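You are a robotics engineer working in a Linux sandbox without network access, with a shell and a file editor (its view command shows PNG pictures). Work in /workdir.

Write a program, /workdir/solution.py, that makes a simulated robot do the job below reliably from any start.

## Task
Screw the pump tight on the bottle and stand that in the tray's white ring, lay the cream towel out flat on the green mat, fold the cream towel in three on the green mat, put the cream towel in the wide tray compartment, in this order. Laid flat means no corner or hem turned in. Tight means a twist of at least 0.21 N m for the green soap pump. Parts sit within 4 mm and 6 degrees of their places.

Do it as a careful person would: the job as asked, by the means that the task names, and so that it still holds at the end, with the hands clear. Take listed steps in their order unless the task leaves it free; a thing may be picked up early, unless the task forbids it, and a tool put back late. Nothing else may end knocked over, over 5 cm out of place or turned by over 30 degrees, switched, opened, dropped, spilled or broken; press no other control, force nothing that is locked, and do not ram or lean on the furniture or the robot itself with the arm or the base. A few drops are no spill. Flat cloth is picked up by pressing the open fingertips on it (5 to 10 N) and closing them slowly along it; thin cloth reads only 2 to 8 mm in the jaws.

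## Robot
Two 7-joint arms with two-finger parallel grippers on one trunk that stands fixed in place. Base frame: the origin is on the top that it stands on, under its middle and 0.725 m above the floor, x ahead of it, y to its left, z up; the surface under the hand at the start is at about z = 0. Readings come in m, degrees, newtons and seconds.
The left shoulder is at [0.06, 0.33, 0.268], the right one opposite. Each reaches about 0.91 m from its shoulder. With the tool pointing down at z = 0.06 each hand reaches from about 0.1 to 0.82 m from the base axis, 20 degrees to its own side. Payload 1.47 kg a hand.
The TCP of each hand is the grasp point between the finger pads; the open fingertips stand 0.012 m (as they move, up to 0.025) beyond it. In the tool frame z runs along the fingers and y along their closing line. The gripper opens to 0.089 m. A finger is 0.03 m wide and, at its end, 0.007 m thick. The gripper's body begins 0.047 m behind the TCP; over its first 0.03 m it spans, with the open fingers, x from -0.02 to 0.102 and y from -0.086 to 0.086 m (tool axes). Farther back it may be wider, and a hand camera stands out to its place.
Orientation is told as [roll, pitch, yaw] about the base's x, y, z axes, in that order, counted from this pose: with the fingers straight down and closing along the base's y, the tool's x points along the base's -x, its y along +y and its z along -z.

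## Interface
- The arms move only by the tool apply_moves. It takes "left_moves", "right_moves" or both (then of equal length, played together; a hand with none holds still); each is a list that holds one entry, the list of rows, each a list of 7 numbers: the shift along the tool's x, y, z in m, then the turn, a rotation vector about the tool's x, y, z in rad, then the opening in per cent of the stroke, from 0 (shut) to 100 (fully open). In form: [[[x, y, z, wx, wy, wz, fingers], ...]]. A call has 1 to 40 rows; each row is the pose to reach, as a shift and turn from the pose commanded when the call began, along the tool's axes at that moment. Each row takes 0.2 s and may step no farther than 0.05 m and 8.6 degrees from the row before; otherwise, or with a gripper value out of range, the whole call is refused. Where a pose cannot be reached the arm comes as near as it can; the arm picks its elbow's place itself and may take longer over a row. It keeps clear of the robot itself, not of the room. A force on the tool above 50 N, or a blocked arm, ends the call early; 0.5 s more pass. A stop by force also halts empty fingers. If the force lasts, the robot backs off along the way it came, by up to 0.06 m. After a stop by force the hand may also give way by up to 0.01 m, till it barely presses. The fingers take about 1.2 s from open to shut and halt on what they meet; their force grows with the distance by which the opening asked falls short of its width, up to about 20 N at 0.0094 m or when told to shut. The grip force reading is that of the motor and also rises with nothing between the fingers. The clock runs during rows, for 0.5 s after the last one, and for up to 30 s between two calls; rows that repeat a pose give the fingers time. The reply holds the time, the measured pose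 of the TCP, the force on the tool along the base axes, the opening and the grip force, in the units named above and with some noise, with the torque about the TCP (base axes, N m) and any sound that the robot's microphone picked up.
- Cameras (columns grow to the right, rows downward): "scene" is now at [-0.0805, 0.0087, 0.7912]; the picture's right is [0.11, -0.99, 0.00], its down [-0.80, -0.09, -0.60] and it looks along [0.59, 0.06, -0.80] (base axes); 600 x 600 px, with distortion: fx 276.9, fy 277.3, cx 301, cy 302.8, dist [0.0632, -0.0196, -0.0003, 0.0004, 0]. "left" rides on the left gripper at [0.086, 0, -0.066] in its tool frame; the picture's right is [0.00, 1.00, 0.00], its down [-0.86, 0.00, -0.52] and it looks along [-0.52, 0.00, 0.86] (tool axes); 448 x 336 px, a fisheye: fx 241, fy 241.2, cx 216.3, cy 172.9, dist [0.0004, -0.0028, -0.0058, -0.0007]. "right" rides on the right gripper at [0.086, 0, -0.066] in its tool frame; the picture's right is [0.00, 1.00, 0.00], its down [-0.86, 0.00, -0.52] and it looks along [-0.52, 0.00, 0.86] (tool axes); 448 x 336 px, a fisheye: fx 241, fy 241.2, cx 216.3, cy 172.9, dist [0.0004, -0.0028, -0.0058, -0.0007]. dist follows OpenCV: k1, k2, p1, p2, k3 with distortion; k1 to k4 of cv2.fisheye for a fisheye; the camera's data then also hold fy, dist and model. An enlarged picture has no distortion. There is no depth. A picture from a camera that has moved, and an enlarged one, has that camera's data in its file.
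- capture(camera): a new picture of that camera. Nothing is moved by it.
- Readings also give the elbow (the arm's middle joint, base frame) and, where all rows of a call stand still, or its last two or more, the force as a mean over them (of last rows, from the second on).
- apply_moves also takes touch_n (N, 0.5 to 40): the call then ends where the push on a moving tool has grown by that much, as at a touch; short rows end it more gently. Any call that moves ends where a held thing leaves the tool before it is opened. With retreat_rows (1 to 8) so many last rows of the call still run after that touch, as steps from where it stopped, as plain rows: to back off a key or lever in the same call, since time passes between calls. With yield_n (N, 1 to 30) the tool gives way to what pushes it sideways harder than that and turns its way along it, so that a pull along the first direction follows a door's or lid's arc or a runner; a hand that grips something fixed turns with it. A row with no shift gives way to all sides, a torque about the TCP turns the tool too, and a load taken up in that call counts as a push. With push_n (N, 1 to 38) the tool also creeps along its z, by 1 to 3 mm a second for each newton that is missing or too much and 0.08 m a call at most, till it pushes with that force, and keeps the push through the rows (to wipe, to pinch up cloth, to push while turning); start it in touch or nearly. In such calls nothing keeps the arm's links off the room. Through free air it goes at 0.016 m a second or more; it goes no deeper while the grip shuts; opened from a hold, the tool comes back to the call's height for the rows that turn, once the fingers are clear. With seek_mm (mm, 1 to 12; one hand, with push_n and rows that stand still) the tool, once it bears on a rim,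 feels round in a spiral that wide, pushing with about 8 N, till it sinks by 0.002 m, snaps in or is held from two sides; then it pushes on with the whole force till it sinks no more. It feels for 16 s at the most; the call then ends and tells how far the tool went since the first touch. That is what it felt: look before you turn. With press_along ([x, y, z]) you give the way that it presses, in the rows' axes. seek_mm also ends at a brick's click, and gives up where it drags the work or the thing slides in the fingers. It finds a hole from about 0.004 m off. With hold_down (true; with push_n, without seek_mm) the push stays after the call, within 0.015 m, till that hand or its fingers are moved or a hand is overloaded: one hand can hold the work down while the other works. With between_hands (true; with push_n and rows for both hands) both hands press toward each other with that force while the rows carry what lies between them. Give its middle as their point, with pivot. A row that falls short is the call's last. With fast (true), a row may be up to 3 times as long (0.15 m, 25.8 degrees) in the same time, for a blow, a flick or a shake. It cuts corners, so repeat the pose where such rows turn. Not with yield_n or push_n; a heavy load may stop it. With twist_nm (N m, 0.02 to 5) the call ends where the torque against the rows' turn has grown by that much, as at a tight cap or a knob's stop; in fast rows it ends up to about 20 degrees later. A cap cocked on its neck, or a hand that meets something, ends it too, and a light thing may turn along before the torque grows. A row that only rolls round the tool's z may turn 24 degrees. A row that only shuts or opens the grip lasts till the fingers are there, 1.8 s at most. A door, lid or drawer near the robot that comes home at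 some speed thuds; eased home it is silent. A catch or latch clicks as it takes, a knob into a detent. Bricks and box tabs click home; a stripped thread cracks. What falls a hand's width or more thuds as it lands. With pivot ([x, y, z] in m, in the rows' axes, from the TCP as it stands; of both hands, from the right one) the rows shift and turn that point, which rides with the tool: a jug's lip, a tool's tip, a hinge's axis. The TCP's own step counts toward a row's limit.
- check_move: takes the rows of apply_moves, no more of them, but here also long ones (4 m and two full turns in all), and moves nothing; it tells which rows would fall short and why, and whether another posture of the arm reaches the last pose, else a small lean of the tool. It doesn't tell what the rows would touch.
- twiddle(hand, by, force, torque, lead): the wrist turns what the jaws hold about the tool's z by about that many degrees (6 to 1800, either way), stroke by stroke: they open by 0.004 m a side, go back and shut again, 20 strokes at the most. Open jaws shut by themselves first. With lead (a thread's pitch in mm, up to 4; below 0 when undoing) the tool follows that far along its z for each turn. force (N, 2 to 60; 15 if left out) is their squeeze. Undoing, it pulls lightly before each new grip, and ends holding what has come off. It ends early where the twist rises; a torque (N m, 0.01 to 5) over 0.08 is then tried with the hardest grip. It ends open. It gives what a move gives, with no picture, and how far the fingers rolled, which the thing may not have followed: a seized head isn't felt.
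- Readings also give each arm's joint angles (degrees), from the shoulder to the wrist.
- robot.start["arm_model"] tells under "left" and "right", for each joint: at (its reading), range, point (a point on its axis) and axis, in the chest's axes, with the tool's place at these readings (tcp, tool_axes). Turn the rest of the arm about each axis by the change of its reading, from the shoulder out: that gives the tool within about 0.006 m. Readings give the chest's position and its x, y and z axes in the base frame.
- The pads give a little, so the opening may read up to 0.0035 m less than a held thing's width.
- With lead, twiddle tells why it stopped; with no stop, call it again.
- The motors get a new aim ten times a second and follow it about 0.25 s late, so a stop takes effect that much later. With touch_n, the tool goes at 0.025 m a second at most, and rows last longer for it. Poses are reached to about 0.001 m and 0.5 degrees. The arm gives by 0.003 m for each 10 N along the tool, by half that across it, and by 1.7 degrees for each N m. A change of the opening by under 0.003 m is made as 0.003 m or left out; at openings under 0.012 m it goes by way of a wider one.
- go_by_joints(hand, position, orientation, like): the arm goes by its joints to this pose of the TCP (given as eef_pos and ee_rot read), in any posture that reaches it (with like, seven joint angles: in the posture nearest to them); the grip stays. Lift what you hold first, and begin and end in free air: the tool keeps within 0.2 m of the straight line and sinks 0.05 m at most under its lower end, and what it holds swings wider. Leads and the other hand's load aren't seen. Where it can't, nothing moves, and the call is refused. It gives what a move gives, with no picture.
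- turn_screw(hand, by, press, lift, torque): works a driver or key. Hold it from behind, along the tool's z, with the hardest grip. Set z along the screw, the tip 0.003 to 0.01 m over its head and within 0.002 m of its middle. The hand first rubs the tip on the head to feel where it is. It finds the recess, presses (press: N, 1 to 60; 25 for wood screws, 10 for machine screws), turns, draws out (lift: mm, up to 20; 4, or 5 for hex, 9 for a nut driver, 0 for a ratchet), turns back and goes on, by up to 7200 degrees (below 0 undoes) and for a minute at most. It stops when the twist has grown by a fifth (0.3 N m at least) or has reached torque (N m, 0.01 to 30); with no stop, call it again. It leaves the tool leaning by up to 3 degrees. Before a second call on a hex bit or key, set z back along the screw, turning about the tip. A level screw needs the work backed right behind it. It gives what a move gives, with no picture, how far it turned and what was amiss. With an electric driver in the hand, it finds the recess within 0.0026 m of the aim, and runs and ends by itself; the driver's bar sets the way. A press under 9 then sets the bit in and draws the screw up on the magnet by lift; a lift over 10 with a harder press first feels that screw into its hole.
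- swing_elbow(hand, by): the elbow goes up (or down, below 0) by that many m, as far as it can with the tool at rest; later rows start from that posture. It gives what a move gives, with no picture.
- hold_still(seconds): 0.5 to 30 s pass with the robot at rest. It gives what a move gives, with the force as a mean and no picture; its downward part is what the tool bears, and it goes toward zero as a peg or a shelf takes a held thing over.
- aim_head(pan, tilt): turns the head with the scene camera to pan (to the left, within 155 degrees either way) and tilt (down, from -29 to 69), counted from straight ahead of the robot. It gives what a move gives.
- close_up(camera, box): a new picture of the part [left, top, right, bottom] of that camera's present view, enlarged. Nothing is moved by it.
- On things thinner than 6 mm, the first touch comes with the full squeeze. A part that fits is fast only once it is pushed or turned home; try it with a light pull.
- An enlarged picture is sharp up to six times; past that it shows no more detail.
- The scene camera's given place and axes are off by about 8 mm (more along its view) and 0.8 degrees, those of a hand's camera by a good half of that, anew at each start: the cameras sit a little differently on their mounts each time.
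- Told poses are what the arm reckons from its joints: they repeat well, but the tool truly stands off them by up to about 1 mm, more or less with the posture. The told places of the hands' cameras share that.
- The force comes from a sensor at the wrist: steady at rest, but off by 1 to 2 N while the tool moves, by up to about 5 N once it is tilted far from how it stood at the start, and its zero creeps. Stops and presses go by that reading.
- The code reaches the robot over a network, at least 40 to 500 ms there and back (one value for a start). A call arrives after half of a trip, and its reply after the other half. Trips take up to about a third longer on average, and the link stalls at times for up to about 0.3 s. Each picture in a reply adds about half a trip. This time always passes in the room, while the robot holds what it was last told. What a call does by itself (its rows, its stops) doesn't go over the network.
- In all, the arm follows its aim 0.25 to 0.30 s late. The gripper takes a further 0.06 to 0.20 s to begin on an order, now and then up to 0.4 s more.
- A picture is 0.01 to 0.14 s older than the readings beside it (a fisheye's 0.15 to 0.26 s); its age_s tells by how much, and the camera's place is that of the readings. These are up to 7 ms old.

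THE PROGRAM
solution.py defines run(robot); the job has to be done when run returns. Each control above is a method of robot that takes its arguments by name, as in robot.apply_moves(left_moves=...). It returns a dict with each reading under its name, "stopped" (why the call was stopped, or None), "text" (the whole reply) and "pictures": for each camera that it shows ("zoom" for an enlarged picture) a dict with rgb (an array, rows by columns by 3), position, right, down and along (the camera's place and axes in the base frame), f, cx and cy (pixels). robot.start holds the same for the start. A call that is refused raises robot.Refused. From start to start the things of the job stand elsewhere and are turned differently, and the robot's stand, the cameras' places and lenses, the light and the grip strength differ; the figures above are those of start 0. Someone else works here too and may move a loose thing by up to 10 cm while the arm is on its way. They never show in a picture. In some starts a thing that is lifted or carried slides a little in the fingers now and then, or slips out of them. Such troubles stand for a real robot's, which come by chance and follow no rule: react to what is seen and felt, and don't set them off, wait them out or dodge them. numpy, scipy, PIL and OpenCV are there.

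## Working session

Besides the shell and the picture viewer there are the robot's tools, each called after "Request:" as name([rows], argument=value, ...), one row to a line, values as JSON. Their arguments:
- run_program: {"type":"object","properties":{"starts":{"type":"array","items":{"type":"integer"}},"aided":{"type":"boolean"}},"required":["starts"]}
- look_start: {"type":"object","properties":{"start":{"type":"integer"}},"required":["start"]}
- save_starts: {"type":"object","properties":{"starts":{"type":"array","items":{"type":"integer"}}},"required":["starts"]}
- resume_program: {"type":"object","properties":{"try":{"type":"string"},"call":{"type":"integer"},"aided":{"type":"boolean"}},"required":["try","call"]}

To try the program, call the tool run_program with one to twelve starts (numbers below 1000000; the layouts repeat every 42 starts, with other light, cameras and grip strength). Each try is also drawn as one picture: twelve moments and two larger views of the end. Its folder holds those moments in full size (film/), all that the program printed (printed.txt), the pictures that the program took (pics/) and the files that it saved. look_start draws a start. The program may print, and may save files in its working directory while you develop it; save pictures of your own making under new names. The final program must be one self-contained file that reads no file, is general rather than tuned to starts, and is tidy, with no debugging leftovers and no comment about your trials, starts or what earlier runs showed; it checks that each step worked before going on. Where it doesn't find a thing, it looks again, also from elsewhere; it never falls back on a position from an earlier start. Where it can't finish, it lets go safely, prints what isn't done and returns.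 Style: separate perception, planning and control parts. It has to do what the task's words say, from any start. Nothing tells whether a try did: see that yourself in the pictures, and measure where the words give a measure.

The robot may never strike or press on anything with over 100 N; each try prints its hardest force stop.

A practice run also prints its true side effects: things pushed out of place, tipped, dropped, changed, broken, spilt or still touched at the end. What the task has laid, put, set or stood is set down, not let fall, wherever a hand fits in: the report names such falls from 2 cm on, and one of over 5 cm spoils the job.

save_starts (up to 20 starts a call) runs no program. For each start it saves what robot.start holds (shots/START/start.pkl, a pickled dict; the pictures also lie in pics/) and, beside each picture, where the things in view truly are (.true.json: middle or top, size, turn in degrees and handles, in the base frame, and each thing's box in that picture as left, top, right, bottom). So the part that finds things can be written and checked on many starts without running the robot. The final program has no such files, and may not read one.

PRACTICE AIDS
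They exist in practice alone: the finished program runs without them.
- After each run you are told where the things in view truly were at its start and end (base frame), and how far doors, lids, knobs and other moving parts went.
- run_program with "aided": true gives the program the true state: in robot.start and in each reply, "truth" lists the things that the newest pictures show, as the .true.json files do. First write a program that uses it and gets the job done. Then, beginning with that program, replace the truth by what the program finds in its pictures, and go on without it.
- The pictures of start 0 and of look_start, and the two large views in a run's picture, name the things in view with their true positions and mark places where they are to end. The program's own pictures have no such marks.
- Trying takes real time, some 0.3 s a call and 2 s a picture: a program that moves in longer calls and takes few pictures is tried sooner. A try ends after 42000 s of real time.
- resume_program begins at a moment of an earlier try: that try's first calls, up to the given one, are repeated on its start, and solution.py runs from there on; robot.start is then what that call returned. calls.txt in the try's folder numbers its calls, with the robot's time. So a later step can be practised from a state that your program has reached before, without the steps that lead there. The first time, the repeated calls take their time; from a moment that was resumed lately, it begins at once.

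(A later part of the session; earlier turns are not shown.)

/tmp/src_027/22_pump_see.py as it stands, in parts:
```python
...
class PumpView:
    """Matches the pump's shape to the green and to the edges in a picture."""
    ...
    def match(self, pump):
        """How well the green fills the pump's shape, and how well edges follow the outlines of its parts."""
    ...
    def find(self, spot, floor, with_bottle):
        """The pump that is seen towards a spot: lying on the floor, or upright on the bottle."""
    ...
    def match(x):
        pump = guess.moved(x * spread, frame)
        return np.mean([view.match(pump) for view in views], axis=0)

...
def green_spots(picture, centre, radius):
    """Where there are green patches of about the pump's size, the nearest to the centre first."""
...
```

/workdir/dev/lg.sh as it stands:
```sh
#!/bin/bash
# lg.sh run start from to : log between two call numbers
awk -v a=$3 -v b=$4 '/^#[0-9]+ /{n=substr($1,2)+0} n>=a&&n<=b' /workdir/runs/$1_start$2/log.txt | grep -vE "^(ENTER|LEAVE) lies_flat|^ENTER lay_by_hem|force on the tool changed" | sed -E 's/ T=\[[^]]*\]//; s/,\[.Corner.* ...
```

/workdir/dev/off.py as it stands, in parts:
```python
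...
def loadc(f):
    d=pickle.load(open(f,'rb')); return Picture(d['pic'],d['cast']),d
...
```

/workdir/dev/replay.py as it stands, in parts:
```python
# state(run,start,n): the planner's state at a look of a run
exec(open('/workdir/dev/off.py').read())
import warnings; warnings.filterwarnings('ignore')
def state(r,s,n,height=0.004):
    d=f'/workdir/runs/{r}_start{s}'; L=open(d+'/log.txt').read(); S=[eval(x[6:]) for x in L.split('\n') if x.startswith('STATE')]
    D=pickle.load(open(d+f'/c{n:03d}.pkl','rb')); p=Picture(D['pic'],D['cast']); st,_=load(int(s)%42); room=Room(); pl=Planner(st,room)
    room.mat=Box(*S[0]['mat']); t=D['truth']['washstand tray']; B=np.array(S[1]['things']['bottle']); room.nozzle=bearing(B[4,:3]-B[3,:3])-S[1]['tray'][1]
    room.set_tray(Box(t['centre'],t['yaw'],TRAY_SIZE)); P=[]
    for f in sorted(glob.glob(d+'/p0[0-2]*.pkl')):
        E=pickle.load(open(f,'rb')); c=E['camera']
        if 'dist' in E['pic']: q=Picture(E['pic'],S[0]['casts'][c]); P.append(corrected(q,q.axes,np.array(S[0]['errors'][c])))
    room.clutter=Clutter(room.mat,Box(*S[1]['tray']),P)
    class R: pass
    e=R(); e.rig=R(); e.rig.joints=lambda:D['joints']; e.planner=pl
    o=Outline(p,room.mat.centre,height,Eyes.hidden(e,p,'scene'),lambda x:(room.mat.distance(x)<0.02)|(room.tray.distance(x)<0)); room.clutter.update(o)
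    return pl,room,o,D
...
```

View /workdir/runs/027_start271/film.png

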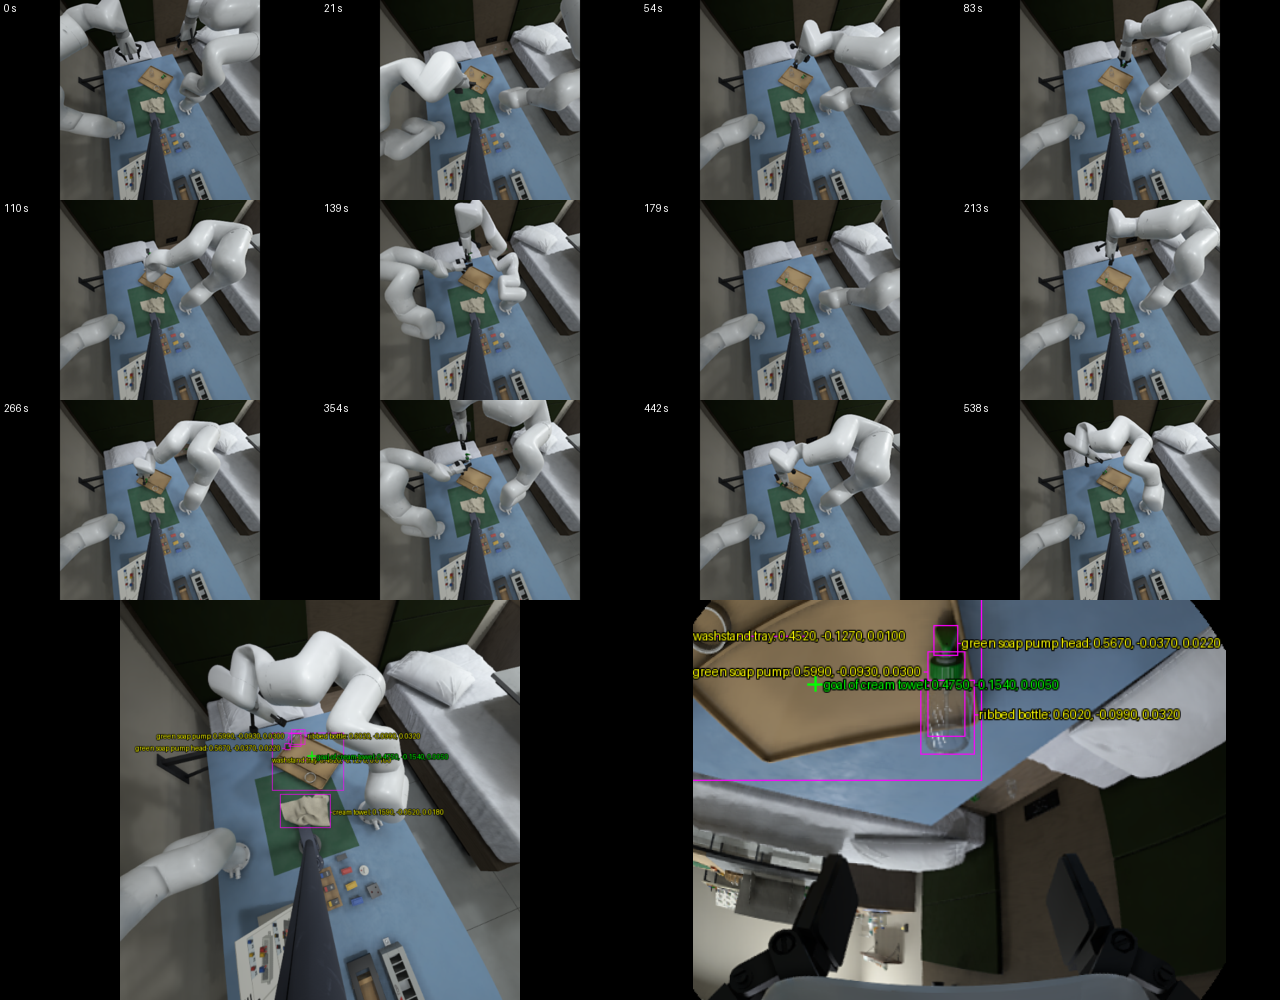

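```bash
cd /workdir; grep -A2 "^#97 " runs/027_start271/log.txt | cut -c1-300; cat dev/off.py; python3 - <<'E'
import cv2,numpy as np
d='/workdir/runs/027_start271/'
ims=[cv2.resize(cv2.imread(d+f'p{n:03d}.png'),(330,330)) for n in (35,48,50,58,60,66,83,85)]
cv2.imwrite('/tmp/v.png',np.vstack([np.hstack(ims[:4]),np.hstack(ims[4:])]))
E
for s in 252 253 257 258 263 269 271 277 279 284 288 293; do echo $s; grep -E "ENTER pick|LEAVE hand_over" runs/027_start$s/log.txt | head -4 | cut -c1-150; done
```

```text
#97 apply {'touch_n': 2.5} t=169.4/777 l p=[0.5246,-0.1174,0.1172] r=[-95.1,-89.6,5.1] F=[-2.8,-2.0,-1.0] T=[-0.21,0.02,0.44] g=0.048/25.0
      >> ["stopped in row 24 (left hand): the force on the tool changed by as much as was asked; the commanded pose now lies on the row's line, as far along as the tool got"]
#98 apply  t=171.0/783 l p=[0.5247,-0.1175,0.1169] r=[-88.6,-89.6,-1.4] F=[-2.9,-2.0,-1.2] T=[-0.22,0.03,0.44] g=0.0883/0.0
# offline helper: loads the library
import glob,pickle,json,sys
src=''.join(open(f).read() for f in sorted(glob.glob('/workdir/src/[0-8]*.py')))
exec(compile(src,'lib','exec'),globals())
np.set_printoptions(precision=4,suppress=True,linewidth=200)
def load(s):
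    st=pickle.load(open(f'/workdir/shots/{s}/start.pkl','rb')); T={}
    for f in sorted(glob.glob(f'/workdir/shots/{s}/pics/*.true.json')):
        d=json.load(open(f))
        for t in (d if isinstance(d,list) else d.get('things',d.get('truth',[]))): T[t['name']]=t
    return st,T
def true_room(T):
    room=Room()
    room.mat=Box(T['green mat']['top'],T['green mat']['yaw'],T['green mat']['size'])
    t=T['washstand tray']; room.tray=Box(t['centre'],t['yaw'],t['size'][:2])
    if 'ribbed bottle' in T:
        c=T['ribbed bottle']['centre']; room.things['bottle']=np.array([[c[0],c[1],z,r] for z,r in((0.025,0.028),(0.055,0.028),(0.085,0.018))])
    return room
def why(arm,room,q):
    b=arm.balls(q); radii, elbow, wrist, hand = BALL_RADII, FIRST_ELBOW_BALL, FIRST_WRIST_BALL, FIRST_HAND_BALL
    return dict(wrist_base=ball_gaps(b[:, wrist:], radii[wrist:], b[:, :elbow], radii[:elbow]),
      hand_fore=ball_gaps(b[:, hand:], radii[hand:], b[:, elbow:wrist + 2], radii[elbow:wrist + 2]) + 0.01,
      pole=ball_gaps(b[:, 4:], radii[4:], POLE_BALLS[:, :3], POLE_BALLS[:, 3]),room=room.gap(b),joints=arm.room_in_joints(q))
def loadpic(f,fix=True):
    d=pickle.load(open(f,'rb')); p=Picture(d['pic']); p=Picture(d['pic'],colour_cast([p])); T=d['truth']
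    if fix:
        room=true_room(T); mat,err=calibrate([(d['camera'],p.axes,p)],room.mat); p=corrected(p,p.axes,err[d['camera']])
        ch=turn(UP,room.mat.yaw-mat.yaw); p=p.carried(ch,room.mat.centre-ch@mat.centre)
    return p,T
def draw_outline(o,scale=0.6):
    im=np.clip(o.view.colours*1.4,0,255).astype(np.uint8)[:,:,::-1].copy()
    f=lambda P:tuple(int(round(v)) for v in((np.asarray(P)[:2]-o.view.origin[:2])/o.view.cell)[::-1])
    im[o.unseen]=im[o.unseen]//2+np.array([100,0,0],np.uint8)
    for q in o.points[::2]: cv2.circle(im,f(q),0,(0,255,255),-1)
    for c in o.corners: cv2.line(im,f(c.point),f(c.point+heading(c.inward)*0.025),(0,0,255),2)
    for h in o.hems()[:1]: cv2.line(im,f(h.corners[0].point),f(h.corners[1].point),(0,255,0),1)
    im=im[::-1,::-1].copy(); n=len(im)
    for c in o.corners:
        x,y=f(c.point); cv2.putText(im,f'{c.fault:.1f}',(n-x,n-y),0,0.6,(255,255,255),2)
    return im
def loadc(f):
    d=pickle.load(open(f,'rb')); return Picture(d['pic'],d['cast']),d
def outline_of(f):
    p,D=loadc(f); room=true_room(D['truth']); st,_=load(0)
    class E: pass
    e=E(); e.rig=E(); e.rig.joints=lambda:D['joints']; e.planner=Planner(st,room)
    return Outline(p,room.mat.centre,0.36,Eyes.hidden(e,p,'scene')),D
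def sheet(files,out,size=380,cols=4,half=0.28):
    ims=[]
    for f in files:
        o,D=outline_of(f); im=draw_outline(o); n=len(im); t=D['truth']['cream towel']
        px=lambda c:tuple(int(n-v) for v in((np.array(c)[:2]-o.view.origin[:2])/o.view.cell)[::-1])
        for k,c in enumerate(t['own_corners']): cv2.circle(im,px(c),3,(255,0,255),-1); cv2.putText(im,str(k),(px(c)[0]-14,px(c)[1]+14),0,0.5,(255,0,255),2)
        c=px(o.points.mean(0)); r=int(half/o.view.cell); im=cv2.copyMakeBorder(im,r,r,r,r,cv2.BORDER_CONSTANT)[c[1]:c[1]+2*r,c[0]:c[0]+2*r]
        im=cv2.resize(im,(size,size),interpolation=cv2.INTER_AREA)
        cv2.putText(im,f"{f.split('start')[1][:-4]} {o.share:.2f}/{t['lies_open']}",(3,14),0,0.5,(0,255,255),1); ims.append(im)
    ims+=[np.zeros_like(ims[0])]*(-len(ims)%cols)
    cv2.imwrite(out,np.vstack([np.hstack(ims[i:i+cols]) for i in range(0,len(ims),cols)]))
def outl(f):
    p,D=loadc(f); room=true_room(D['truth']); st,_=load(0)
    class E: pass
    e=E(); e.rig=E(); e.rig.joints=lambda:D['joints']; e.planner=Planner(st,room)
    c=D['truth']['cream towel']['centre']
    return Outline(p,at_height(c,0),0.004,Eyes.hidden(e,p,'scene'),lambda P:(room.mat.distance(P)<0.02)|(room.tray.distance(P)<0)),D
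252
ENTER pick (Pump(c=[ 0.6264 -0.1628  0.0194],stem=[ 0.112   0.9935 -0.0186],noz=-7,m=0.83))
LEAVE hand_over Pump(c=[ 0.5002 -0.1644  0.2398],stem=[0. 0. 1.],noz=-7,m=0.00)
253
ENTER pick (Pump(c=[ 0.4765 -0.1519  0.0196],stem=[-0.1221 -0.9922 -0.0262],noz=172,m=0.85))
LEAVE hand_over Pump(c=[ 0.6043 -0.1482  0.2398],stem=[0. 0. 1.],noz=-84,m=0.00)
257
ENTER pick (Pump(c=[ 0.422  -0.174   0.0196],stem=[-0.4363 -0.8995  0.0233],noz=155,m=0.84))
LEAVE hand_over Pump(c=[ 0.5451 -0.2104  0.2401],stem=[0. 0. 1.],noz=-99,m=0.00)
258
ENTER pick (Pump(c=[ 0.4236 -0.3041  0.0195],stem=[ 0.1616  0.9866 -0.0248],noz=-10,m=0.85))
LEAVE hand_over Pump(c=[ 0.3389 -0.1964  0.2405],stem=[0. 0. 1.],noz=44,m=0.00)
263
ENTER pick (Pump(c=[0.1778 0.0625 0.0198],stem=[-0.9977  0.067   0.006 ],noz=86,m=0.81))
LEAVE hand_over Pump(c=[ 0.1915 -0.0636  0.2396],stem=[0. 0. 1.],noz=72,m=0.00)
269
ENTER pick (Pump(c=[ 0.3764 -0.1929  0.0195],stem=[-0.348  -0.9371 -0.0275],noz=159,m=0.87))
LEAVE hand_over Pump(c=[ 0.5017 -0.2168  0.2408],stem=[0. 0. 1.],noz=-103,m=0.00)
271
ENTER pick (Pump(c=[ 0.4489 -0.2273  0.0197],stem=[ 0.7195 -0.6342  0.2832],noz=-162,m=0.72))
LEAVE hand_over Pump(c=[ 0.5246 -0.121   0.2406],stem=[0. 0. 1.],noz=165,m=0.00)
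ENTER pick (Pump(c=[ 0.4651 -0.0429  0.03  ],stem=[-0.9558  0.294  -0.0072],noz=72,m=0.92))
ENTER pick (Pump(c=[ 0.467  -0.0433  0.0298],stem=[-0.9528  0.3023  0.0293],noz=-111,m=0.90))
277
ENTER pick (Pump(c=[ 0.4486 -0.1998  0.0194],stem=[-0.7553  0.6079  0.2449],noz=26,m=0.73))
ENTER pick (Pump(c=[ 0.3527 -0.0605  0.0145],stem=[-0.9931  0.114   0.0284],noz=84,m=0.84))
LEAVE hand_over Pump(c=[ 0.3801 -0.3094  0.2397],stem=[0. 0. 1.],noz=15,m=0.00)
279
ENTER pick (Pump(c=[ 0.5021 -0.2139  0.0195],stem=[ 0.9133 -0.4062 -0.0295],noz=-115,m=0.83))
LEAVE hand_over Pump(c=[ 0.5407 -0.0902  0.2396],stem=[0. 0. 1.],noz=-16,m=0.00)
284
ENTER pick (Pump(c=[ 0.5596 -0.3661  0.0195],stem=[0.9547 0.2976 0.0051],noz=-72,m=0.83))
LEAVE hand_over Pump(c=[ 0.5044 -0.2498  0.24  ],stem=[0. 0. 1.],noz=-14,m=0.00)
288
ENTER pick (Pump(c=[ 0.5533 -0.1206  0.0197],stem=[ 0.7906  0.6117 -0.0274],noz=-53,m=0.83))
LEAVE hand_over Pump(c=[ 0.4612 -0.0305  0.2404],stem=[0. 0. 1.],noz=-7,m=0.00)
293
ENTER pick (Pump(c=[ 0.5425 -0.0275  0.0195],stem=[ 0.9817 -0.1893  0.0209],noz=-100,m=0.80))
LEAVE hand_over Pump(c=[0.5041 0.0655 0.2407],stem=[0. 0. 1.],noz=-15,m=0.00)
```

View /tmp/v.png

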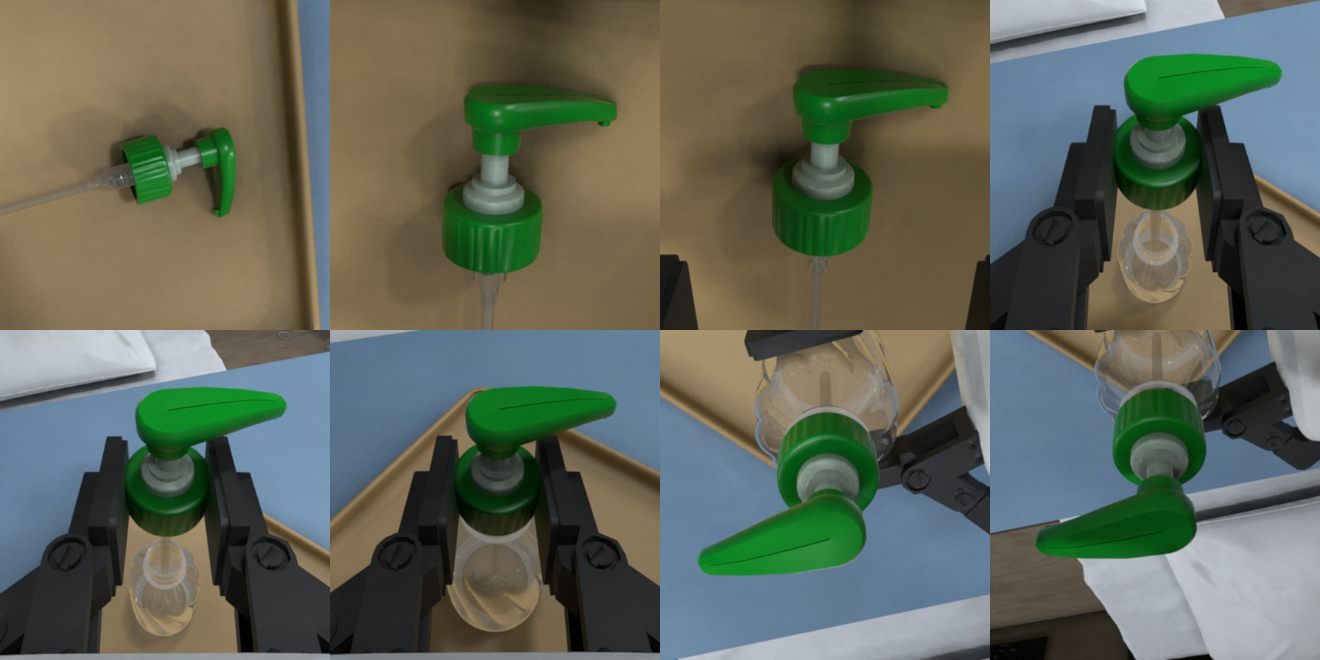

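```bash
cd /workdir; export OMP_NUM_THREADS=1; grep -n "close_up" runs/027_start277/log.txt | head -12 | cut -c1-100; dev/lg.sh 027 277 44 75 200 | head -60; cat > /tmp/f1.py <<'E'
exec(open('/workdir/dev/off.py').read())
for s,n0,n in ((271,34,35),(277,None,None)):
    d=f'/workdir/runs/027_start{s}/'
    if n is None:
        L=open(d+'log.txt').read().split('\n'); i=[k for k,l in enumerate(L) if l.startswith('ENTER find_bottle')][0]; n=int(L[i-1].split()[0][1:]); n0=n-1
    p0,_=loadc(d+f'c{n0:03d}.pkl'); p,_=loadc(d+f'c{n:03d}.pkl')
    c={271:[0.45,-0.15,0],277:[0.45,-0.28,0]}[s]
    spot=green_spots(p0,np.array(c),0.3)[0]; v=PumpView(p); print(s,n,spot)
    real=fit_pump
    def spy(views,guess,spread,frame=None):
        r=real(views,guess,spread,frame); print('  guess',guess.collar,guess.stem,guess.nozzle,np.round(v.match(guess),3),'\n     ->',r.collar,r.stem,r.nozzle,np.round(v.match(r),3)); return r
    fit_pump=spy; v.find(spot,0.005,False); fit_pump=real
E
python3 /tmp/f1.py
```

```text
34:#32 close_up {'camera': 'right', 'box': [92, 0, 339, 247]}
38:#35 close_up {'camera': 'right', 'box': [122, 92, 217, 187]}
41:#37 close_up {'camera': 'right', 'box': [98, 0, 335, 237]}
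44:#40 close_up {'camera': 'right', 'box': [173, 71, 260, 157]}
47:#43 close_up {'camera': 'right', 'box': [174, 71, 260, 158]}
54:#48 close_up {'camera': 'right', 'box': [165, 69, 268, 171]}
56:#50 close_up {'camera': 'right', 'box': [152, 97, 290, 235]}
67:#58 close_up {'camera': 'right', 'box': [127, 135, 308, 317]}
84:#69 close_up {'camera': 'right', 'box': [93, 0, 341, 247]}
89:#73 close_up {'camera': 'right', 'box': [162, 59, 260, 156]}
94:#78 close_up {'camera': 'left', 'box': [172, 73, 270, 170]}
99:#82 close_up {'camera': 'right', 'box': [97, 0, 334, 237]}
#44 apply  t=89.7 r [0.3785,-0.3702,0.2275] r=[0.0,17.0,-90.1] F=[-0.3,0.1,-0.1] g=0.0621/0.0
#45 go_by  t=91.5 r [0.4457,-0.1973,0.144] r=[-0.2,-5.9,-38.9] F=[-0.5,0.7,-0.4] g=0.0621/0.0
#46 check_move every row is in reach
#47 apply  t=93.6 r [0.4461,-0.1976,0.1444] r=[0.1,-5.9,-39.0] F=[-0.2,0.2,0.0] g=0.0621/0.1
#48 close_up {'camera': 'right', 'box': [165, 69, 268, 171]}
#49 apply  t=96.7 r [0.4456,-0.1983,0.0841] r=[-0.1,-5.8,-38.5] F=[-0.3,0.5,-0.1] g=0.0621/0.0
#50 close_up {'camera': 'right', 'box': [152, 97, 290, 235]}
#51 apply  t=99.7 r [0.447,-0.1958,0.0835] r=[0.0,-19.7,-39.9] F=[0.1,0.3,-0.1] g=0.0529/0.1
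#52 apply {'touch_n': 6} t=103.0 r [0.4481,-0.1958,0.0335] r=[0.1,-19.5,-39.7] F=[-0.1,0.6,-0.1] g=0.0529/0.0
#53 apply  t=104.8 r [0.4473,-0.1957,0.0346] r=[0.0,-19.5,-39.6] F=[-1.5,-0.2,2.9] g=0.0287/26.3
#54 apply  t=107.3 r [0.4472,-0.1974,0.1987] r=[0.0,-19.5,-39.7] F=[0.0,0.2,-0.2] g=0.0287/26.4
LEAVE pick right
ENTER insert (right)
#55 go_by  t=110.7 r [0.3943,-0.335,0.2628] r=[0.7,70.3,-59.5] F=[-0.3,0.5,-0.2] g=0.0287/25.8
#56 check_move every row is in reach
#57 apply  t=113.3 r [0.3895,-0.3237,0.2117] r=[0.2,70.2,-59.9] F=[-0.4,0.3,0.0] g=0.0287/25.6
ENTER check_hold (right)
#58 close_up {'camera': 'right', 'box': [127, 135, 308, 317]}
RAISE check_hold Mishap('the pump has slipped')
RAISE insert Mishap('the pump has slipped')
ENTER put_back ()
#59 apply  t=117.7 l [0.4959,0.3301,0.7405] r=[0.4,72.1,-179.5] F=[0.1,-0.6,-0.2] g=0.0887/0.1
#60 capture {'camera': 'scene'}
#61 go_by  t=121.4 r [0.3486,-0.0631,0.1891] r=[-0.2,-20.0,0.3] F=[-0.1,0.2,-0.7] g=0.0287/25.7
#62 check_move every row is in reach
#63 apply  t=124.4 r [0.3484,-0.0624,0.0499] r=[0.2,-19.9,0.0] F=[-0.2,0.1,-0.1] g=0.0287/25.5
#64 apply {'touch_n': 2.5} t=127.2 r [0.3484,-0.0627,0.0285] r=[0.1,-19.8,0.0] F=[-0.3,0.3,0.8] g=0.0287/26.1
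#65 apply  t=129.5 r [0.3484,-0.0626,0.0284] r=[0.1,-19.8,0.0] F=[-0.1,0.5,-0.3] g=0.0887/0.2
#66 apply  t=132.3 r [0.3281,-0.062,0.2207] r=[0.2,-19.8,0.0] F=[-0.1,0.5,-0.2] g=0.0887/0.1
LEAVE put_back None
ENTER find_ring ()
#67 go_by  t=134.6 r [0.4473,-0.3402,0.2719] r=[-0.2,17.2,-90.3] F=[-0.5,0.5,-0.1] g=0.0887/0.1
#68 apply  t=135.8 r [0.4475,-0.3397,0.2719] r=[-0.1,17.0,-90.0] F=[-0.3,0.4,-0.3] g=0.0887/0.2
#69 close_up {'camera': 'right', 'box': [93, 0, 341, 247]}
LEAVE find_ring None
#70 go_by  t=139.2 r [0.3813,-0.1182,0.2718] r=[0.0,17.0,-59.8] F=[-0.4,0.2,-0.2] g=0.0887/0.1
#71 apply  t=141.2 r [0.3805,-0.117,0.2718] r=[0.0,17.0,-59.8] F=[-0.4,0.2,-0.1] g=0.0887/0.0
#72 capture {'camera': 'right'}
#73 close_up {'camera': 'right', 'box': [162, 59, 260, 156]}
#74 go_by  t=147.5 r [0.4954,-0.3301,0.7406] r=[-0.6,72.1,179.4] F=[-0.4,0.3,-0.6] g=0.0887/0.0
#75 go_by  t=149.9 l [0.3159,-0.0083,0.2709] r=[0.1,16.9,120.0] F=[-0.4,-0.6,0.0] g=0.0887/0.0
271 35 [ 0.4489 -0.2258  0.02  ]
  guess [ 0.4459 -0.213   0.0195] [-0. -1.  0.] [ 1. -0.  0.] [-0.441  0.006] 
     -> [ 0.4476 -0.2276  0.0197] [ 0.1656 -0.9851 -0.0461] [ 0.7915  0.1606 -0.5897] [0.447 0.091]
  guess [ 0.4371 -0.2197  0.0195] [ 0.9659 -0.2588  0.    ] [-0.2588 -0.9659 -0.    ] [-0.401 -0.052] 
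     -> [ 0.4481 -0.226   0.0206] [ 0.6954 -0.7096 -0.1132] [-0.7114 -0.6577 -0.2476] [0.825 0.096]
  guess [ 0.4492 -0.2035  0.096 ] [0. 0. 1.] [ 0.7071 -0.7071  0.    ] [-0.288  0.05 ] 
     -> [ 0.4509 -0.2034  0.0958] [0.0136 0.0165 0.9998] [ 0.8221 -0.5694 -0.0018] [-0.2    0.107]
  guess [ 0.4487 -0.2041  0.096 ] [0. 0. 1.] [ 0.866 -0.5    0.   ] [-0.214  0.057] 
     -> [ 0.4509 -0.2033  0.0957] [0.0144 0.0106 0.9998] [ 0.8273 -0.5617 -0.0059] [-0.218  0.106]
277 35 [ 0.4498 -0.2003  0.02  ]
  guess [ 0.4628 -0.2032  0.0195] [-1.  0.  0.] [ 0.  1. -0.] [-0.396 -0.021] 
     -> [ 0.4486 -0.1998  0.0196] [-0.7536  0.5857  0.2984] [0.5652 0.3456 0.749 ] [0.703 0.113]
  guess [ 0.4616 -0.2064  0.0195] [-0.9659  0.2588  0.    ] [ 0.2588  0.9659 -0.    ] [-0.377 -0.068] 
     -> [ 0.4485 -0.1997  0.0193] [-0.757   0.6056  0.2456] [0.4636 0.2329 0.8549] [0.721 0.119]
  guess [ 0.4505 -0.2217  0.096 ] [0. 0. 1.] [-0.7071  0.7071  0.    ] [-0.315  0.081] 
     -> [ 0.4483 -0.2225  0.0957] [-0.0112 -0.0133  0.9998] [-0.8426  0.5386 -0.0023] [-0.134  0.13 ]
  guess [ 0.451 -0.221  0.096] [0. 0. 1.] [-0.866  0.5    0.   ] [-0.192  0.094] 
     -> [ 0.4485 -0.2226  0.0961] [-0.0201 -0.0206  0.9996] [-0.8369  0.5473 -0.0056] [-0.122  0.133]
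```

```bash
cd /workdir; dev/lg.sh 027 271 176 338 200 | grep -vE "go_by|check_move|capture|find_ring" | awk 'NR<125' | cut -c1-170; python3 - <<'E'
import cv2,numpy as np
d='/workdir/runs/027_start271/'
ims=[cv2.resize(cv2.imread(d+f'p{n:03d}.png'),(330,330)) for n in (113,119,121,133,139,157,169,175)]
cv2.imwrite('/tmp/v.png',np.vstack([np.hstack(ims[:4]),np.hstack(ims[4:])]))
E
```

```text
#176 apply  t=266.5 r [0.4608,-0.0422,0.0931] r=[0.3,-19.2,-15.8] F=[-0.3,0.6,0.1] g=0.0624/0.0
#177 close_up {'camera': 'right', 'box': [153, 79, 288, 214]}
#178 apply  t=268.7 r [0.4632,-0.0386,0.0906] r=[-0.2,-33.1,-19.7] F=[-0.3,0.8,-0.2] g=0.0531/0.1
#179 apply {'touch_n': 6} t=271.3 r [0.4633,-0.0401,0.04] r=[-0.2,-33.1,-19.7] F=[-0.2,0.5,-0.1] g=0.0531/0.0
#180 apply  t=272.7 r [0.4637,-0.0396,0.0419] r=[0.0,-33.6,-19.7] F=[-0.3,0.3,4.0] g=0.0288/27.2
#181 apply  t=274.8 r [0.4632,-0.0404,0.1981] r=[-0.1,-32.8,-19.6] F=[-0.2,0.8,-0.6] g=0.0288/26.6
LEAVE pick right
ENTER hand_over (right)
#184 apply  t=283.6 r [0.4747,-0.0576,0.2462] r=[0.8,69.9,-79.4] F=[0.7,0.4,-0.1] g=0.0288/26.7
#185 apply  t=284.4 l [0.4959,0.3299,0.7404] r=[0.0,72.0,-179.9] F=[-0.7,-2.2,-1.3] g=0.0888/0.2
ENTER check_hold (right)
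#188 close_up {'camera': 'right', 'box': [124, 133, 306, 316]}
RAISE check_hold Mishap('the pump has slipped')
RAISE hand_over Mishap('the pump has slipped')
ENTER put_back ()
#189 apply  t=290.7 l [0.4477,0.0526,0.1838] r=[170.3,-89.8,114.7] F=[-2.6,-2.1,-1.6] g=0.0888/0.1
#190 apply  t=292.1 l [0.4311,0.1106,0.2202] r=[-155.6,-90.0,80.7] F=[-3.1,-2.4,-1.2] g=0.0888/0.0
#195 apply  t=300.7 r [0.5227,-0.1361,0.1191] r=[1.0,69.5,-99.4] F=[0.8,0.7,-0.3] g=0.0288/26.8
#196 apply {'touch_n': 2.5} t=302.9 r [0.5222,-0.1357,0.1011] r=[0.9,69.7,-99.4] F=[0.9,0.4,0.6] g=0.0288/27.0
#197 apply  t=305.8 r [0.5218,-0.1367,0.1006] r=[0.9,69.7,-99.4] F=[0.8,0.7,0.2] g=0.0888/0.2
#198 apply  t=307.6 r [0.5111,-0.1927,0.2198] r=[0.7,69.6,-99.6] F=[0.7,0.6,-0.6] g=0.0888/0.1
LEAVE put_back None
#200 apply  t=310.6 r [0.4871,-0.1835,0.2714] r=[0.0,16.8,-60.0] F=[0.2,0.1,0.1] g=0.0888/0.0
#201 close_up {'camera': 'right', 'box': [92, 0, 340, 248]}
#203 apply  t=313.0 r [0.5531,-0.1909,0.2717] r=[0.0,16.8,-60.0] F=[0.0,0.1,0.1] g=0.0888/0.1
#205 close_up {'camera': 'right', 'box': [186, 44, 283, 142]}
ENTER pick (Pump(c=[ 0.5306 -0.1026  0.0971],stem=[-0.0004 -0.0071  1.    ],noz=-113,m=0.91))
#206 apply  t=316.7 r [0.5531,-0.1909,0.2716] r=[0.0,16.8,-60.0] F=[0.1,0.3,0.0] g=0.0621/0.1
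#209 apply  t=319.8 r [0.5196,-0.1653,0.1636] r=[0.3,70.4,-99.7] F=[0.9,0.7,0.1] g=0.0621/0.1
#210 close_up {'camera': 'right', 'box': [160, 148, 270, 258]}
#211 apply  t=321.9 r [0.5192,-0.1651,0.1042] r=[-0.9,70.5,-100.8] F=[0.8,0.6,0.2] g=0.0621/0.0
#212 close_up {'camera': 'right', 'box': [143, 77, 289, 223]}
#213 apply  t=324.2 r [0.5196,-0.1678,0.1044] r=[0.0,71.8,-100.2] F=[0.7,0.9,0.1] g=0.0528/0.0
#214 apply {'touch_n': 6} t=326.8 r [0.528,-0.1179,0.1041] r=[0.0,71.8,-100.2] F=[0.9,0.3,-0.1] g=0.0528/0.0
#215 apply  t=328.4 r [0.5282,-0.1186,0.1041] r=[-0.1,71.8,-99.8] F=[0.8,0.6,0.2] g=0.0291/26.7
#216 apply  t=330.0 r [0.5274,-0.1187,0.2001] r=[0.3,72.3,-99.7] F=[1.1,0.6,-0.1] g=0.0291/27.3
LEAVE pick right
ENTER hand_over (right)
#218 apply  t=335.4 r [0.5281,-0.1184,0.2464] r=[-1.3,69.5,-101.2] F=[0.8,0.8,-0.4] g=0.0291/26.6
#219 apply  t=336.2 l [0.4963,0.3302,0.7404] r=[0.6,72.1,-179.5] F=[-1.3,-2.0,-1.5] g=0.0888/0.1
ENTER check_hold (right)
#222 close_up {'camera': 'right', 'box': [123, 136, 306, 319]}
LEAVE check_hold .
#223 apply  t=341.2 r [0.5282,-0.1164,0.2437] r=[-0.5,66.4,-100.5] F=[0.8,0.5,-0.1] g=0.0291/26.5
#224 apply  t=342.8 l [0.5288,-0.101,0.1844] r=[10.1,-89.9,-85.2] F=[-2.8,-2.2,-1.1] g=0.0888/0.1
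#225 apply  t=345.8 l [0.5284,-0.1002,0.1839] r=[-43.3,-89.7,-31.9] F=[-4.3,-0.5,-1.5] g=0.0477/24.6
#226 apply  t=348.0 r [0.5277,-0.1161,0.2431] r=[-0.2,66.1,-100.2] F=[0.7,0.6,0.1] g=0.0888/0.0
#227 apply  t=349.4 r [0.5159,-0.1871,0.2472] r=[0.2,69.8,-99.7] F=[0.7,0.6,0.0] g=0.0888/0.1
LEAVE hand_over Pump(c=[ 0.5299 -0.1052  0.2413],stem=[0. 0. 1.],noz=-112,m=0.00)
ENTER take_from_above (right,Pump(c=[ 0.5299 -0.1052  0.2413],stem=[0. 0. 1.],noz=-112,m=0.00))
#231 apply  t=354.1 r [0.5292,-0.1057,0.3577] r=[0.0,0.1,-112.4] F=[0.0,0.4,0.0] g=0.0888/0.1
#232 close_up {'camera': 'right', 'box': [163, 103, 269, 210]}
#233 apply  t=355.8 r [0.5297,-0.1054,0.292] r=[0.0,0.1,-112.4] F=[-0.2,0.3,0.1] g=0.0888/0.0
#234 close_up {'camera': 'right', 'box': [141, 138, 289, 287]}
#235 apply  t=362.4 r [0.5315,-0.1046,0.2534] r=[0.2,0.1,69.8] F=[0.0,0.3,0.3] g=0.0888/0.0
LEAVE take_from_above None
ENTER tighten (right)
#236 hold_ {'seconds': 0.8} t=363.8 l [0.5282,-0.1009,0.1838] r=[53.7,-89.7,-128.9] F=[-2.9,-2.2,-1.4] g=0.0472/23.4
#236 hold_ {'seconds': 0.8} t=363.8 r [0.5324,-0.1048,0.2534] r=[0.2,0.1,69.8] F=[-0.1,0.3,0.2] g=0.0888/0.0
#237 apply  t=366.1 r [0.5311,-0.1038,0.2534] r=[0.3,0.1,69.9] F=[-2.8,1.2,1.1] g=0.0291/26.8
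#238 apply {'twist_nm': 0.15} t=369.6 r [0.5312,-0.1051,0.253] r=[-0.2,0.0,-15.6] F=[-2.5,-1.0,1.1] g=0.0291/26.8
      >> ['right hand out of reach, approached as far as the arm can: row 12 (row 12: joint 7 at its end (1 is at the shoulder); short by 0.0 m and 9.0 degrees)']
#239 apply  t=371.5 r [0.5318,-0.1048,0.2523] r=[-0.2,-0.1,-15.2] F=[-0.3,0.5,0.1] g=0.0883/0.0
#240 apply  t=373.9 r [0.5316,-0.105,0.252] r=[0.0,-0.1,164.8] F=[-0.2,0.5,0.4] g=0.0883/0.1
#241 hold_ {'seconds': 0.8} t=375.3 l [0.5289,-0.1006,0.1842] r=[53.6,-89.7,-128.8] F=[-2.6,-2.3,-1.5] g=0.0467/23.3
#241 hold_ {'seconds': 0.8} t=375.3 r [0.5315,-0.105,0.2519] r=[0.1,-0.1,164.5] F=[0.0,0.5,0.2] g=0.0883/0.1
#242 apply  t=377.7 r [0.5316,-0.1055,0.2519] r=[0.2,-0.1,164.4] F=[-0.5,-1.6,0.3] g=0.0291/26.8
#243 apply {'twist_nm': 0.15} t=382.9 r [0.5313,-0.1045,0.2501] r=[-0.7,-0.1,-15.4] F=[-3.7,-2.0,1.4] g=0.0288/26.7
#244 apply  t=384.8 r [0.5317,-0.1045,0.2499] r=[-0.1,0.2,-15.5] F=[-0.2,0.3,0.3] g=0.0883/0.1
#245 apply  t=387.2 r [0.5314,-0.1049,0.2494] r=[0.0,-0.2,164.8] F=[0.0,0.2,0.1] g=0.0883/0.1
#246 hold_ {'seconds': 0.8} t=388.6 l [0.5287,-0.1006,0.1841] r=[53.7,-89.7,-128.9] F=[-2.8,-2.2,-1.9] g=0.0467/22.7
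#246 hold_ {'seconds': 0.8} t=388.6 r [0.5314,-0.1049,0.2497] r=[0.0,-0.1,164.5] F=[-0.1,0.3,0.2] g=0.0883/0.1
#247 apply  t=391.0 r [0.5313,-0.1054,0.2497] r=[0.1,-0.1,164.4] F=[-0.5,-1.9,0.5] g=0.0291/27.4
#248 apply {'twist_nm': 0.15} t=396.3 r [0.5311,-0.1053,0.248] r=[-0.7,0.0,-15.5] F=[-3.1,-1.2,0.4] g=0.0288/27.1
#249 apply  t=398.1 r [0.532,-0.1045,0.2475] r=[-0.2,0.3,-15.3] F=[-0.3,0.4,-0.1] g=0.0888/0.1
#250 apply  t=400.5 r [0.532,-0.1052,0.2477] r=[0.0,-0.2,165.1] F=[-0.1,0.5,0.2] g=0.0888/0.0
#251 hold_ {'seconds': 0.8} t=401.9 l [0.5285,-0.1008,0.1841] r=[53.8,-89.7,-129.0] F=[-2.8,-2.4,-1.9] g=0.0467/23.2
#251 hold_ {'seconds': 0.8} t=401.9 r [0.532,-0.1051,0.2479] r=[0.0,-0.1,164.8] F=[-0.2,0.5,0.4] g=0.0888/0.0
#252 apply  t=404.3 r [0.532,-0.1056,0.2479] r=[0.2,-0.1,164.8] F=[-0.6,-1.3,0.8] g=0.0291/27.2
#253 apply {'twist_nm': 0.15} t=407.0 r [0.5319,-0.1051,0.247] r=[-0.1,0.4,94.7] F=[-0.5,-0.5,0.5] g=0.0288/26.5
      >> ['stopped in row 10 (right hand): the torque grew by the amount asked; the commanded pose is now the measured one']
#254 apply  t=408.1 r [0.5318,-0.1051,0.2472] r=[-0.2,0.4,91.2] F=[-0.5,-0.4,0.3] g=0.0288/26.8
ENTER twist (right)
#255 hold_ {'seconds': 0.6} t=409.3 l [0.5296,-0.0988,0.1839] r=[-82.1,-89.4,6.5] F=[-2.8,-2.0,-1.6] g=0.0467/23.2
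#255 hold_ {'seconds': 0.6} t=409.3 r [0.5318,-0.1052,0.2472] r=[-0.2,0.4,91.2] F=[-0.3,-0.1,0.5] g=0.0288/26.8
LEAVE twist -0.04
#256 apply  t=410.3 r [0.5318,-0.1051,0.2471] r=[-0.4,0.4,87.4] F=[-0.5,0.0,0.3] g=0.0288/26.5
ENTER twist (right)
#257 hold_ {'seconds': 0.6} t=411.5 l [0.5297,-0.0988,0.1838] r=[-80.0,-89.4,4.3] F=[-2.4,-1.9,-1.6] g=0.0467/23.0
#257 hold_ {'seconds': 0.6} t=411.5 r [0.5318,-0.1051,0.2471] r=[-0.4,0.4,87.4] F=[-0.6,-0.2,0.3] g=0.0288/26.8
LEAVE twist 0
#258 apply  t=412.5 r [0.5317,-0.1051,0.247] r=[-0.5,0.4,83.5] F=[-1.0,0.1,0.1] g=0.0288/27.1
ENTER twist (right)
#259 hold_ {'seconds': 0.6} t=413.7 l [0.5297,-0.0988,0.1838] r=[-78.0,-89.4,2.1] F=[-2.4,-2.1,-1.6] g=0.0467/23.1
#259 hold_ {'seconds': 0.6} t=413.7 r [0.5317,-0.1051,0.247] r=[-0.5,0.4,83.4] F=[-1.0,0.1,0.2] g=0.0288/27.1
LEAVE twist 0.04
#260 apply  t=414.8 r [0.5315,-0.105,0.247] r=[-0.5,0.5,79.7] F=[-1.2,-0.2,0.3] g=0.0288/27.2
ENTER twist (right)
#261 hold_ {'seconds': 0.6} t=416.0 l [0.5297,-0.0988,0.1838] r=[-76.1,-89.4,0.2] F=[-2.5,-2.1,-1.6] g=0.0467/23.1
#261 hold_ {'seconds': 0.6} t=416.0 r [0.5315,-0.105,0.2469] r=[-0.5,0.5,79.6] F=[-1.0,0.2,0.3] g=0.0288/26.8
LEAVE twist 0.1
#262 apply  t=417.0 r [0.5316,-0.105,0.2473] r=[-0.4,0.6,75.8] F=[-1.1,0.0,0.2] g=0.0288/27.7
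ENTER twist (right)
#263 hold_ {'seconds': 0.6} t=418.2 l [0.5297,-0.0988,0.1839] r=[-76.7,-89.3,0.7] F=[-2.5,-1.9,-0.8] g=0.0467/22.5
#263 hold_ {'seconds': 0.6} t=418.2 r [0.5316,-0.1049,0.2471] r=[-0.4,0.5,75.8] F=[-1.0,0.1,0.2] g=0.0288/27.2
LEAVE twist 0.11
LEAVE tighten None
ENTER stand_in_ring (right)
#264 apply  t=420.6 l [0.5299,-0.0987,0.1837] r=[-86.8,-89.5,11.4] F=[-2.7,-2.5,-1.5] g=0.0888/0.2
#265 apply  t=422.1 l [0.5034,-0.0017,0.1844] r=[-83.9,-89.5,8.5] F=[-2.4,-2.5,-1.7] g=0.0888/0.0
#275 apply  t=433.2 r [0.3266,-0.0189,0.1858] r=[-0.5,0.1,99.9] F=[-0.2,0.4,-0.2] g=0.0285/26.4
#276 close_up {'camera': 'right', 'box': [159, 0, 274, 115]}
#277 apply  t=435.0 r [0.3394,-0.1033,0.1412] r=[-0.1,-0.2,100.0] F=[-0.3,0.5,-0.1] g=0.0285/26.8
#278 apply {'touch_n': 3.0} t=438.7 r [0.3476,-0.095,0.1097] r=[-0.1,-0.1,100.0] F=[-0.3,0.2,1.4] g=0.0285/26.3
#279 apply  t=440.1 r [0.3422,-0.1026,0.1515] r=[-0.1,-0.2,100.0] F=[-0.4,0.7,0.1] g=0.0285/26.5
#280 apply  t=442.0 r [0.323,-0.019,0.1857] r=[-0.4,0.0,100.4] F=[-0.3,0.4,-0.2] g=0.0285/27.2
#281 close_up {'camera': 'right', 'box': [159, 0, 274, 115]}
#282 apply  t=443.9 r [0.338,-0.1028,0.1414] r=[-0.5,0.0,100.0] F=[-0.2,0.5,-0.2] g=0.0285/26.8
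#283 apply {'touch_n': 3.0} t=447.8 r [0.3477,-0.0945,0.1095] r=[0.0,-0.1,100.0] F=[-0.3,0.3,0.9] g=0.0285/26.9
#284 apply  t=449.0 r [0.339,-0.103,0.1515] r=[-0.1,-0.2,100.0] F=[-0.3,0.6,-0.4] g=0.0285/26.4
#285 apply  t=450.9 r [0.3237,-0.0183,0.1862] r=[-0.1,-0.2,100.0] F=[-0.4,0.2,-0.1] g=0.0285/26.8
#286 close_up {'camera': 'right', 'box': [158, 0, 273, 115]}
#287 apply  t=452.7 r [0.338,-0.1022,0.1411] r=[-0.4,-0.1,100.0] F=[-0.2,0.5,-0.1] g=0.0285/26.8
#288 apply {'touch_n': 3.0} t=456.6 r [0.3474,-0.0943,0.1097] r=[-0.4,0.0,100.0] F=[-0.6,0.3,1.1] g=0.0285/26.6
```

View /tmp/v.png

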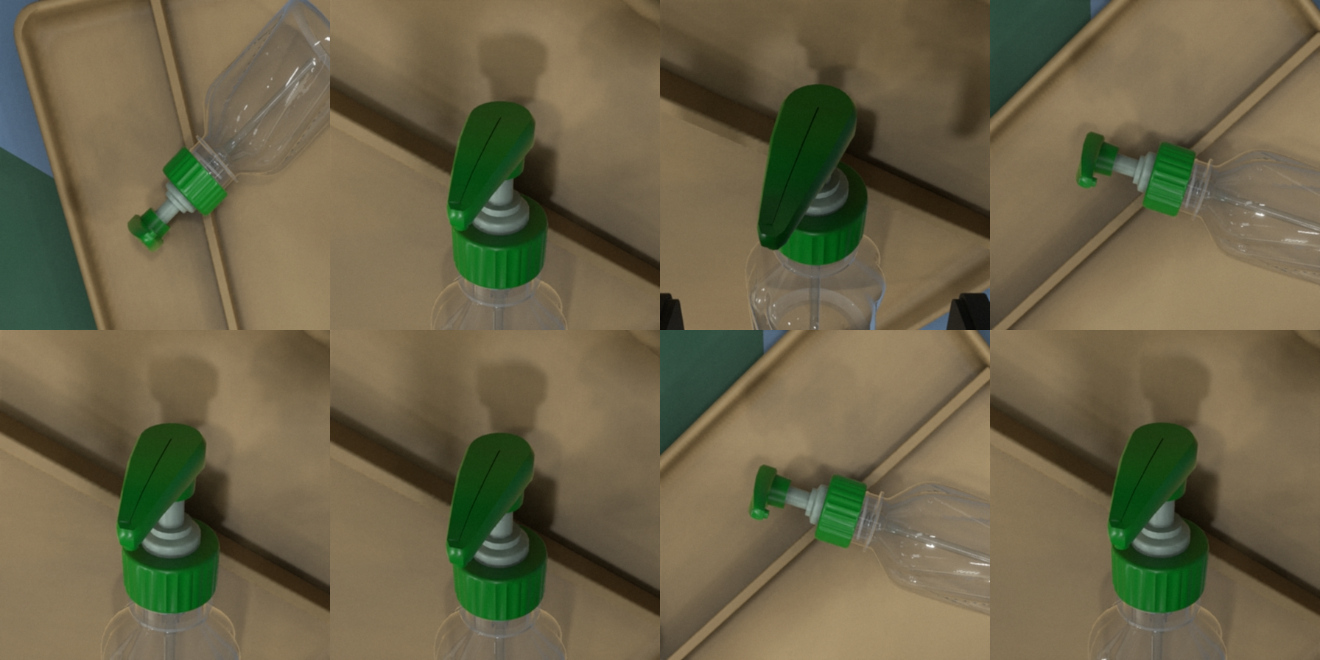

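```bash
cd /workdir; ls runs/027_start252 | grep -vE "^[cp][0-9]{3}\." ; ls runs/027_start252/film; head -c 1500 runs/027_start252/printed.txt; cat dev/looks.py; cat dev/stows.py
```

```text
calls.txt
film
film.png
log.txt
pics
printed.txt
solution.py
00_0s.png
01_35s.png
02_65s.png
03_105s.png
04_134s.png
05_189s.png
06_236s.png
07_335s.png
08_416s.png
09_589s.png
10_688s.png
11_737s.png
pump done 204.5 121
towel done 734.6 321 pump at ring True
# looks.py run out start... : rows of top views per start; unchanged looks are skipped
import sys,re
exec(open('/workdir/dev/off.py').read())
def steps(d):
    txt=open(d+'/log.txt').read(); txt=txt[txt.index('TOWEL'):] if '\nTOWEL' in txt else txt
    out=[]; note=''
    for l in txt.split('\n'):
        if l.startswith('LAY'):
            m=re.search(r'face (\S+) var (\S+)',l); note+=(f"{m[2]}{'f' if m[1]=='-1' else ''}" if m else '')+('L' if '[0.418' in l else 's' if '[0.257' in l else '')+' '
        elif l.startswith('ENTER fold'): note+='fold '
        elif l.startswith('ENTER stow'): note+='stow '
        elif l.startswith('RAISE'): note+='X '
        elif l.startswith('LOOK'): out.append((int(l.split()[1]),note)); note=''
    return out
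def tiles(d,size=200):
    out=[]; last=None
    for n,note in steps(d):
        D=pickle.load(open(f'{d}/c{n:03d}.pkl','rb')); p=Picture(D['pic'],D['cast']); t=D['truth'].get('cream towel'); C=np.array(t['own_corners'])
        if last is not None and np.abs(C-last).max()<0.008: continue
        last=C; c=at_height(t['centre'],0); v=TopView(p,c,0.28,0.56/size,0.004); im=np.clip(v.colours*170/np.percentile(v.colours,93),0,255).astype(np.uint8)[::-1,::-1,::-1].copy()[:size,:size]
        im=np.ascontiguousarray(im)
        for k,q in enumerate(C):
            u=(q[:2]-c[:2])/0.56*size; cv2.circle(im,(int(size/2-u[1]),int(size/2-u[0])),2,[(0,0,255),(0,255,0),(255,0,0),(0,255,255)][k],-1)
        cv2.putText(im,f"{d.split('start')[1]}#{n} {t['lies_open']}",(2,12),0,0.42,(255,255,255),1); cv2.putText(im,note,(2,size-5),0,0.5,(0,255,255),1); out.append(im)
    return out
if __name__=='__main__':
    rows=[tiles(f'/workdir/runs/{sys.argv[1]}_start{s}') for s in sys.argv[3:]]; w=min(max(map(len,rows)),10); R=[]
    for r in rows:
        for i in range(0,len(r),w): R.append(np.hstack(r[i:i+w]+[np.zeros_like(r[0])]*(w-len(r[i:i+w]))))
    cv2.imwrite(sys.argv[2],np.vstack(R))
# stows.py run out starts... : every look at the folded packet
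import sys,re
exec(open('/workdir/dev/off.py').read())
T=[]
for s in sys.argv[3:]:
    d=f'/workdir/runs/{sys.argv[1]}_start{s}'; txt=open(d+'/log.txt').read()
    for n in [int(l.split()[1]) for l in txt.split('\n') if l.startswith('LOOK') and ('folds=2' in l)]:
        D=pickle.load(open(f'{d}/c{n+1:03d}.pkl','rb')); p=Picture(D['pic'],D['cast']); t=D['truth'].get('cream towel'); size=320
        c=at_height(t['centre'],0) if t else p.position+p.axes[:,2]*(-p.position[2]/p.axes[2,2])
        v=TopView(p,c,0.19,0.38/size,0.02); im=np.ascontiguousarray(np.clip(v.colours*190/np.percentile(v.colours,93),0,255).astype(np.uint8)[::-1,::-1,::-1][:size,:size])
        for k,q in enumerate(np.array(t['own_corners']) if t else []):
            u=(q[:2]-c[:2])/0.38*size; cv2.circle(im,(int(size/2-u[1]),int(size/2-u[0])),2,[(0,0,255),(0,255,0),(255,0,0),(0,255,255)][k],-1)
        cv2.putText(im,f"{s}#{n}"+(f" {t['lies_open']} top {t['top_z']}" if t else ''),(2,12),0,0.45,(255,255,255),1); T.append(im)
while len(T)%6: T.append(0*T[0])
cv2.imwrite(sys.argv[2],np.vstack([np.hstack(T[i:i+6]) for i in range(0,len(T),6)]))
```

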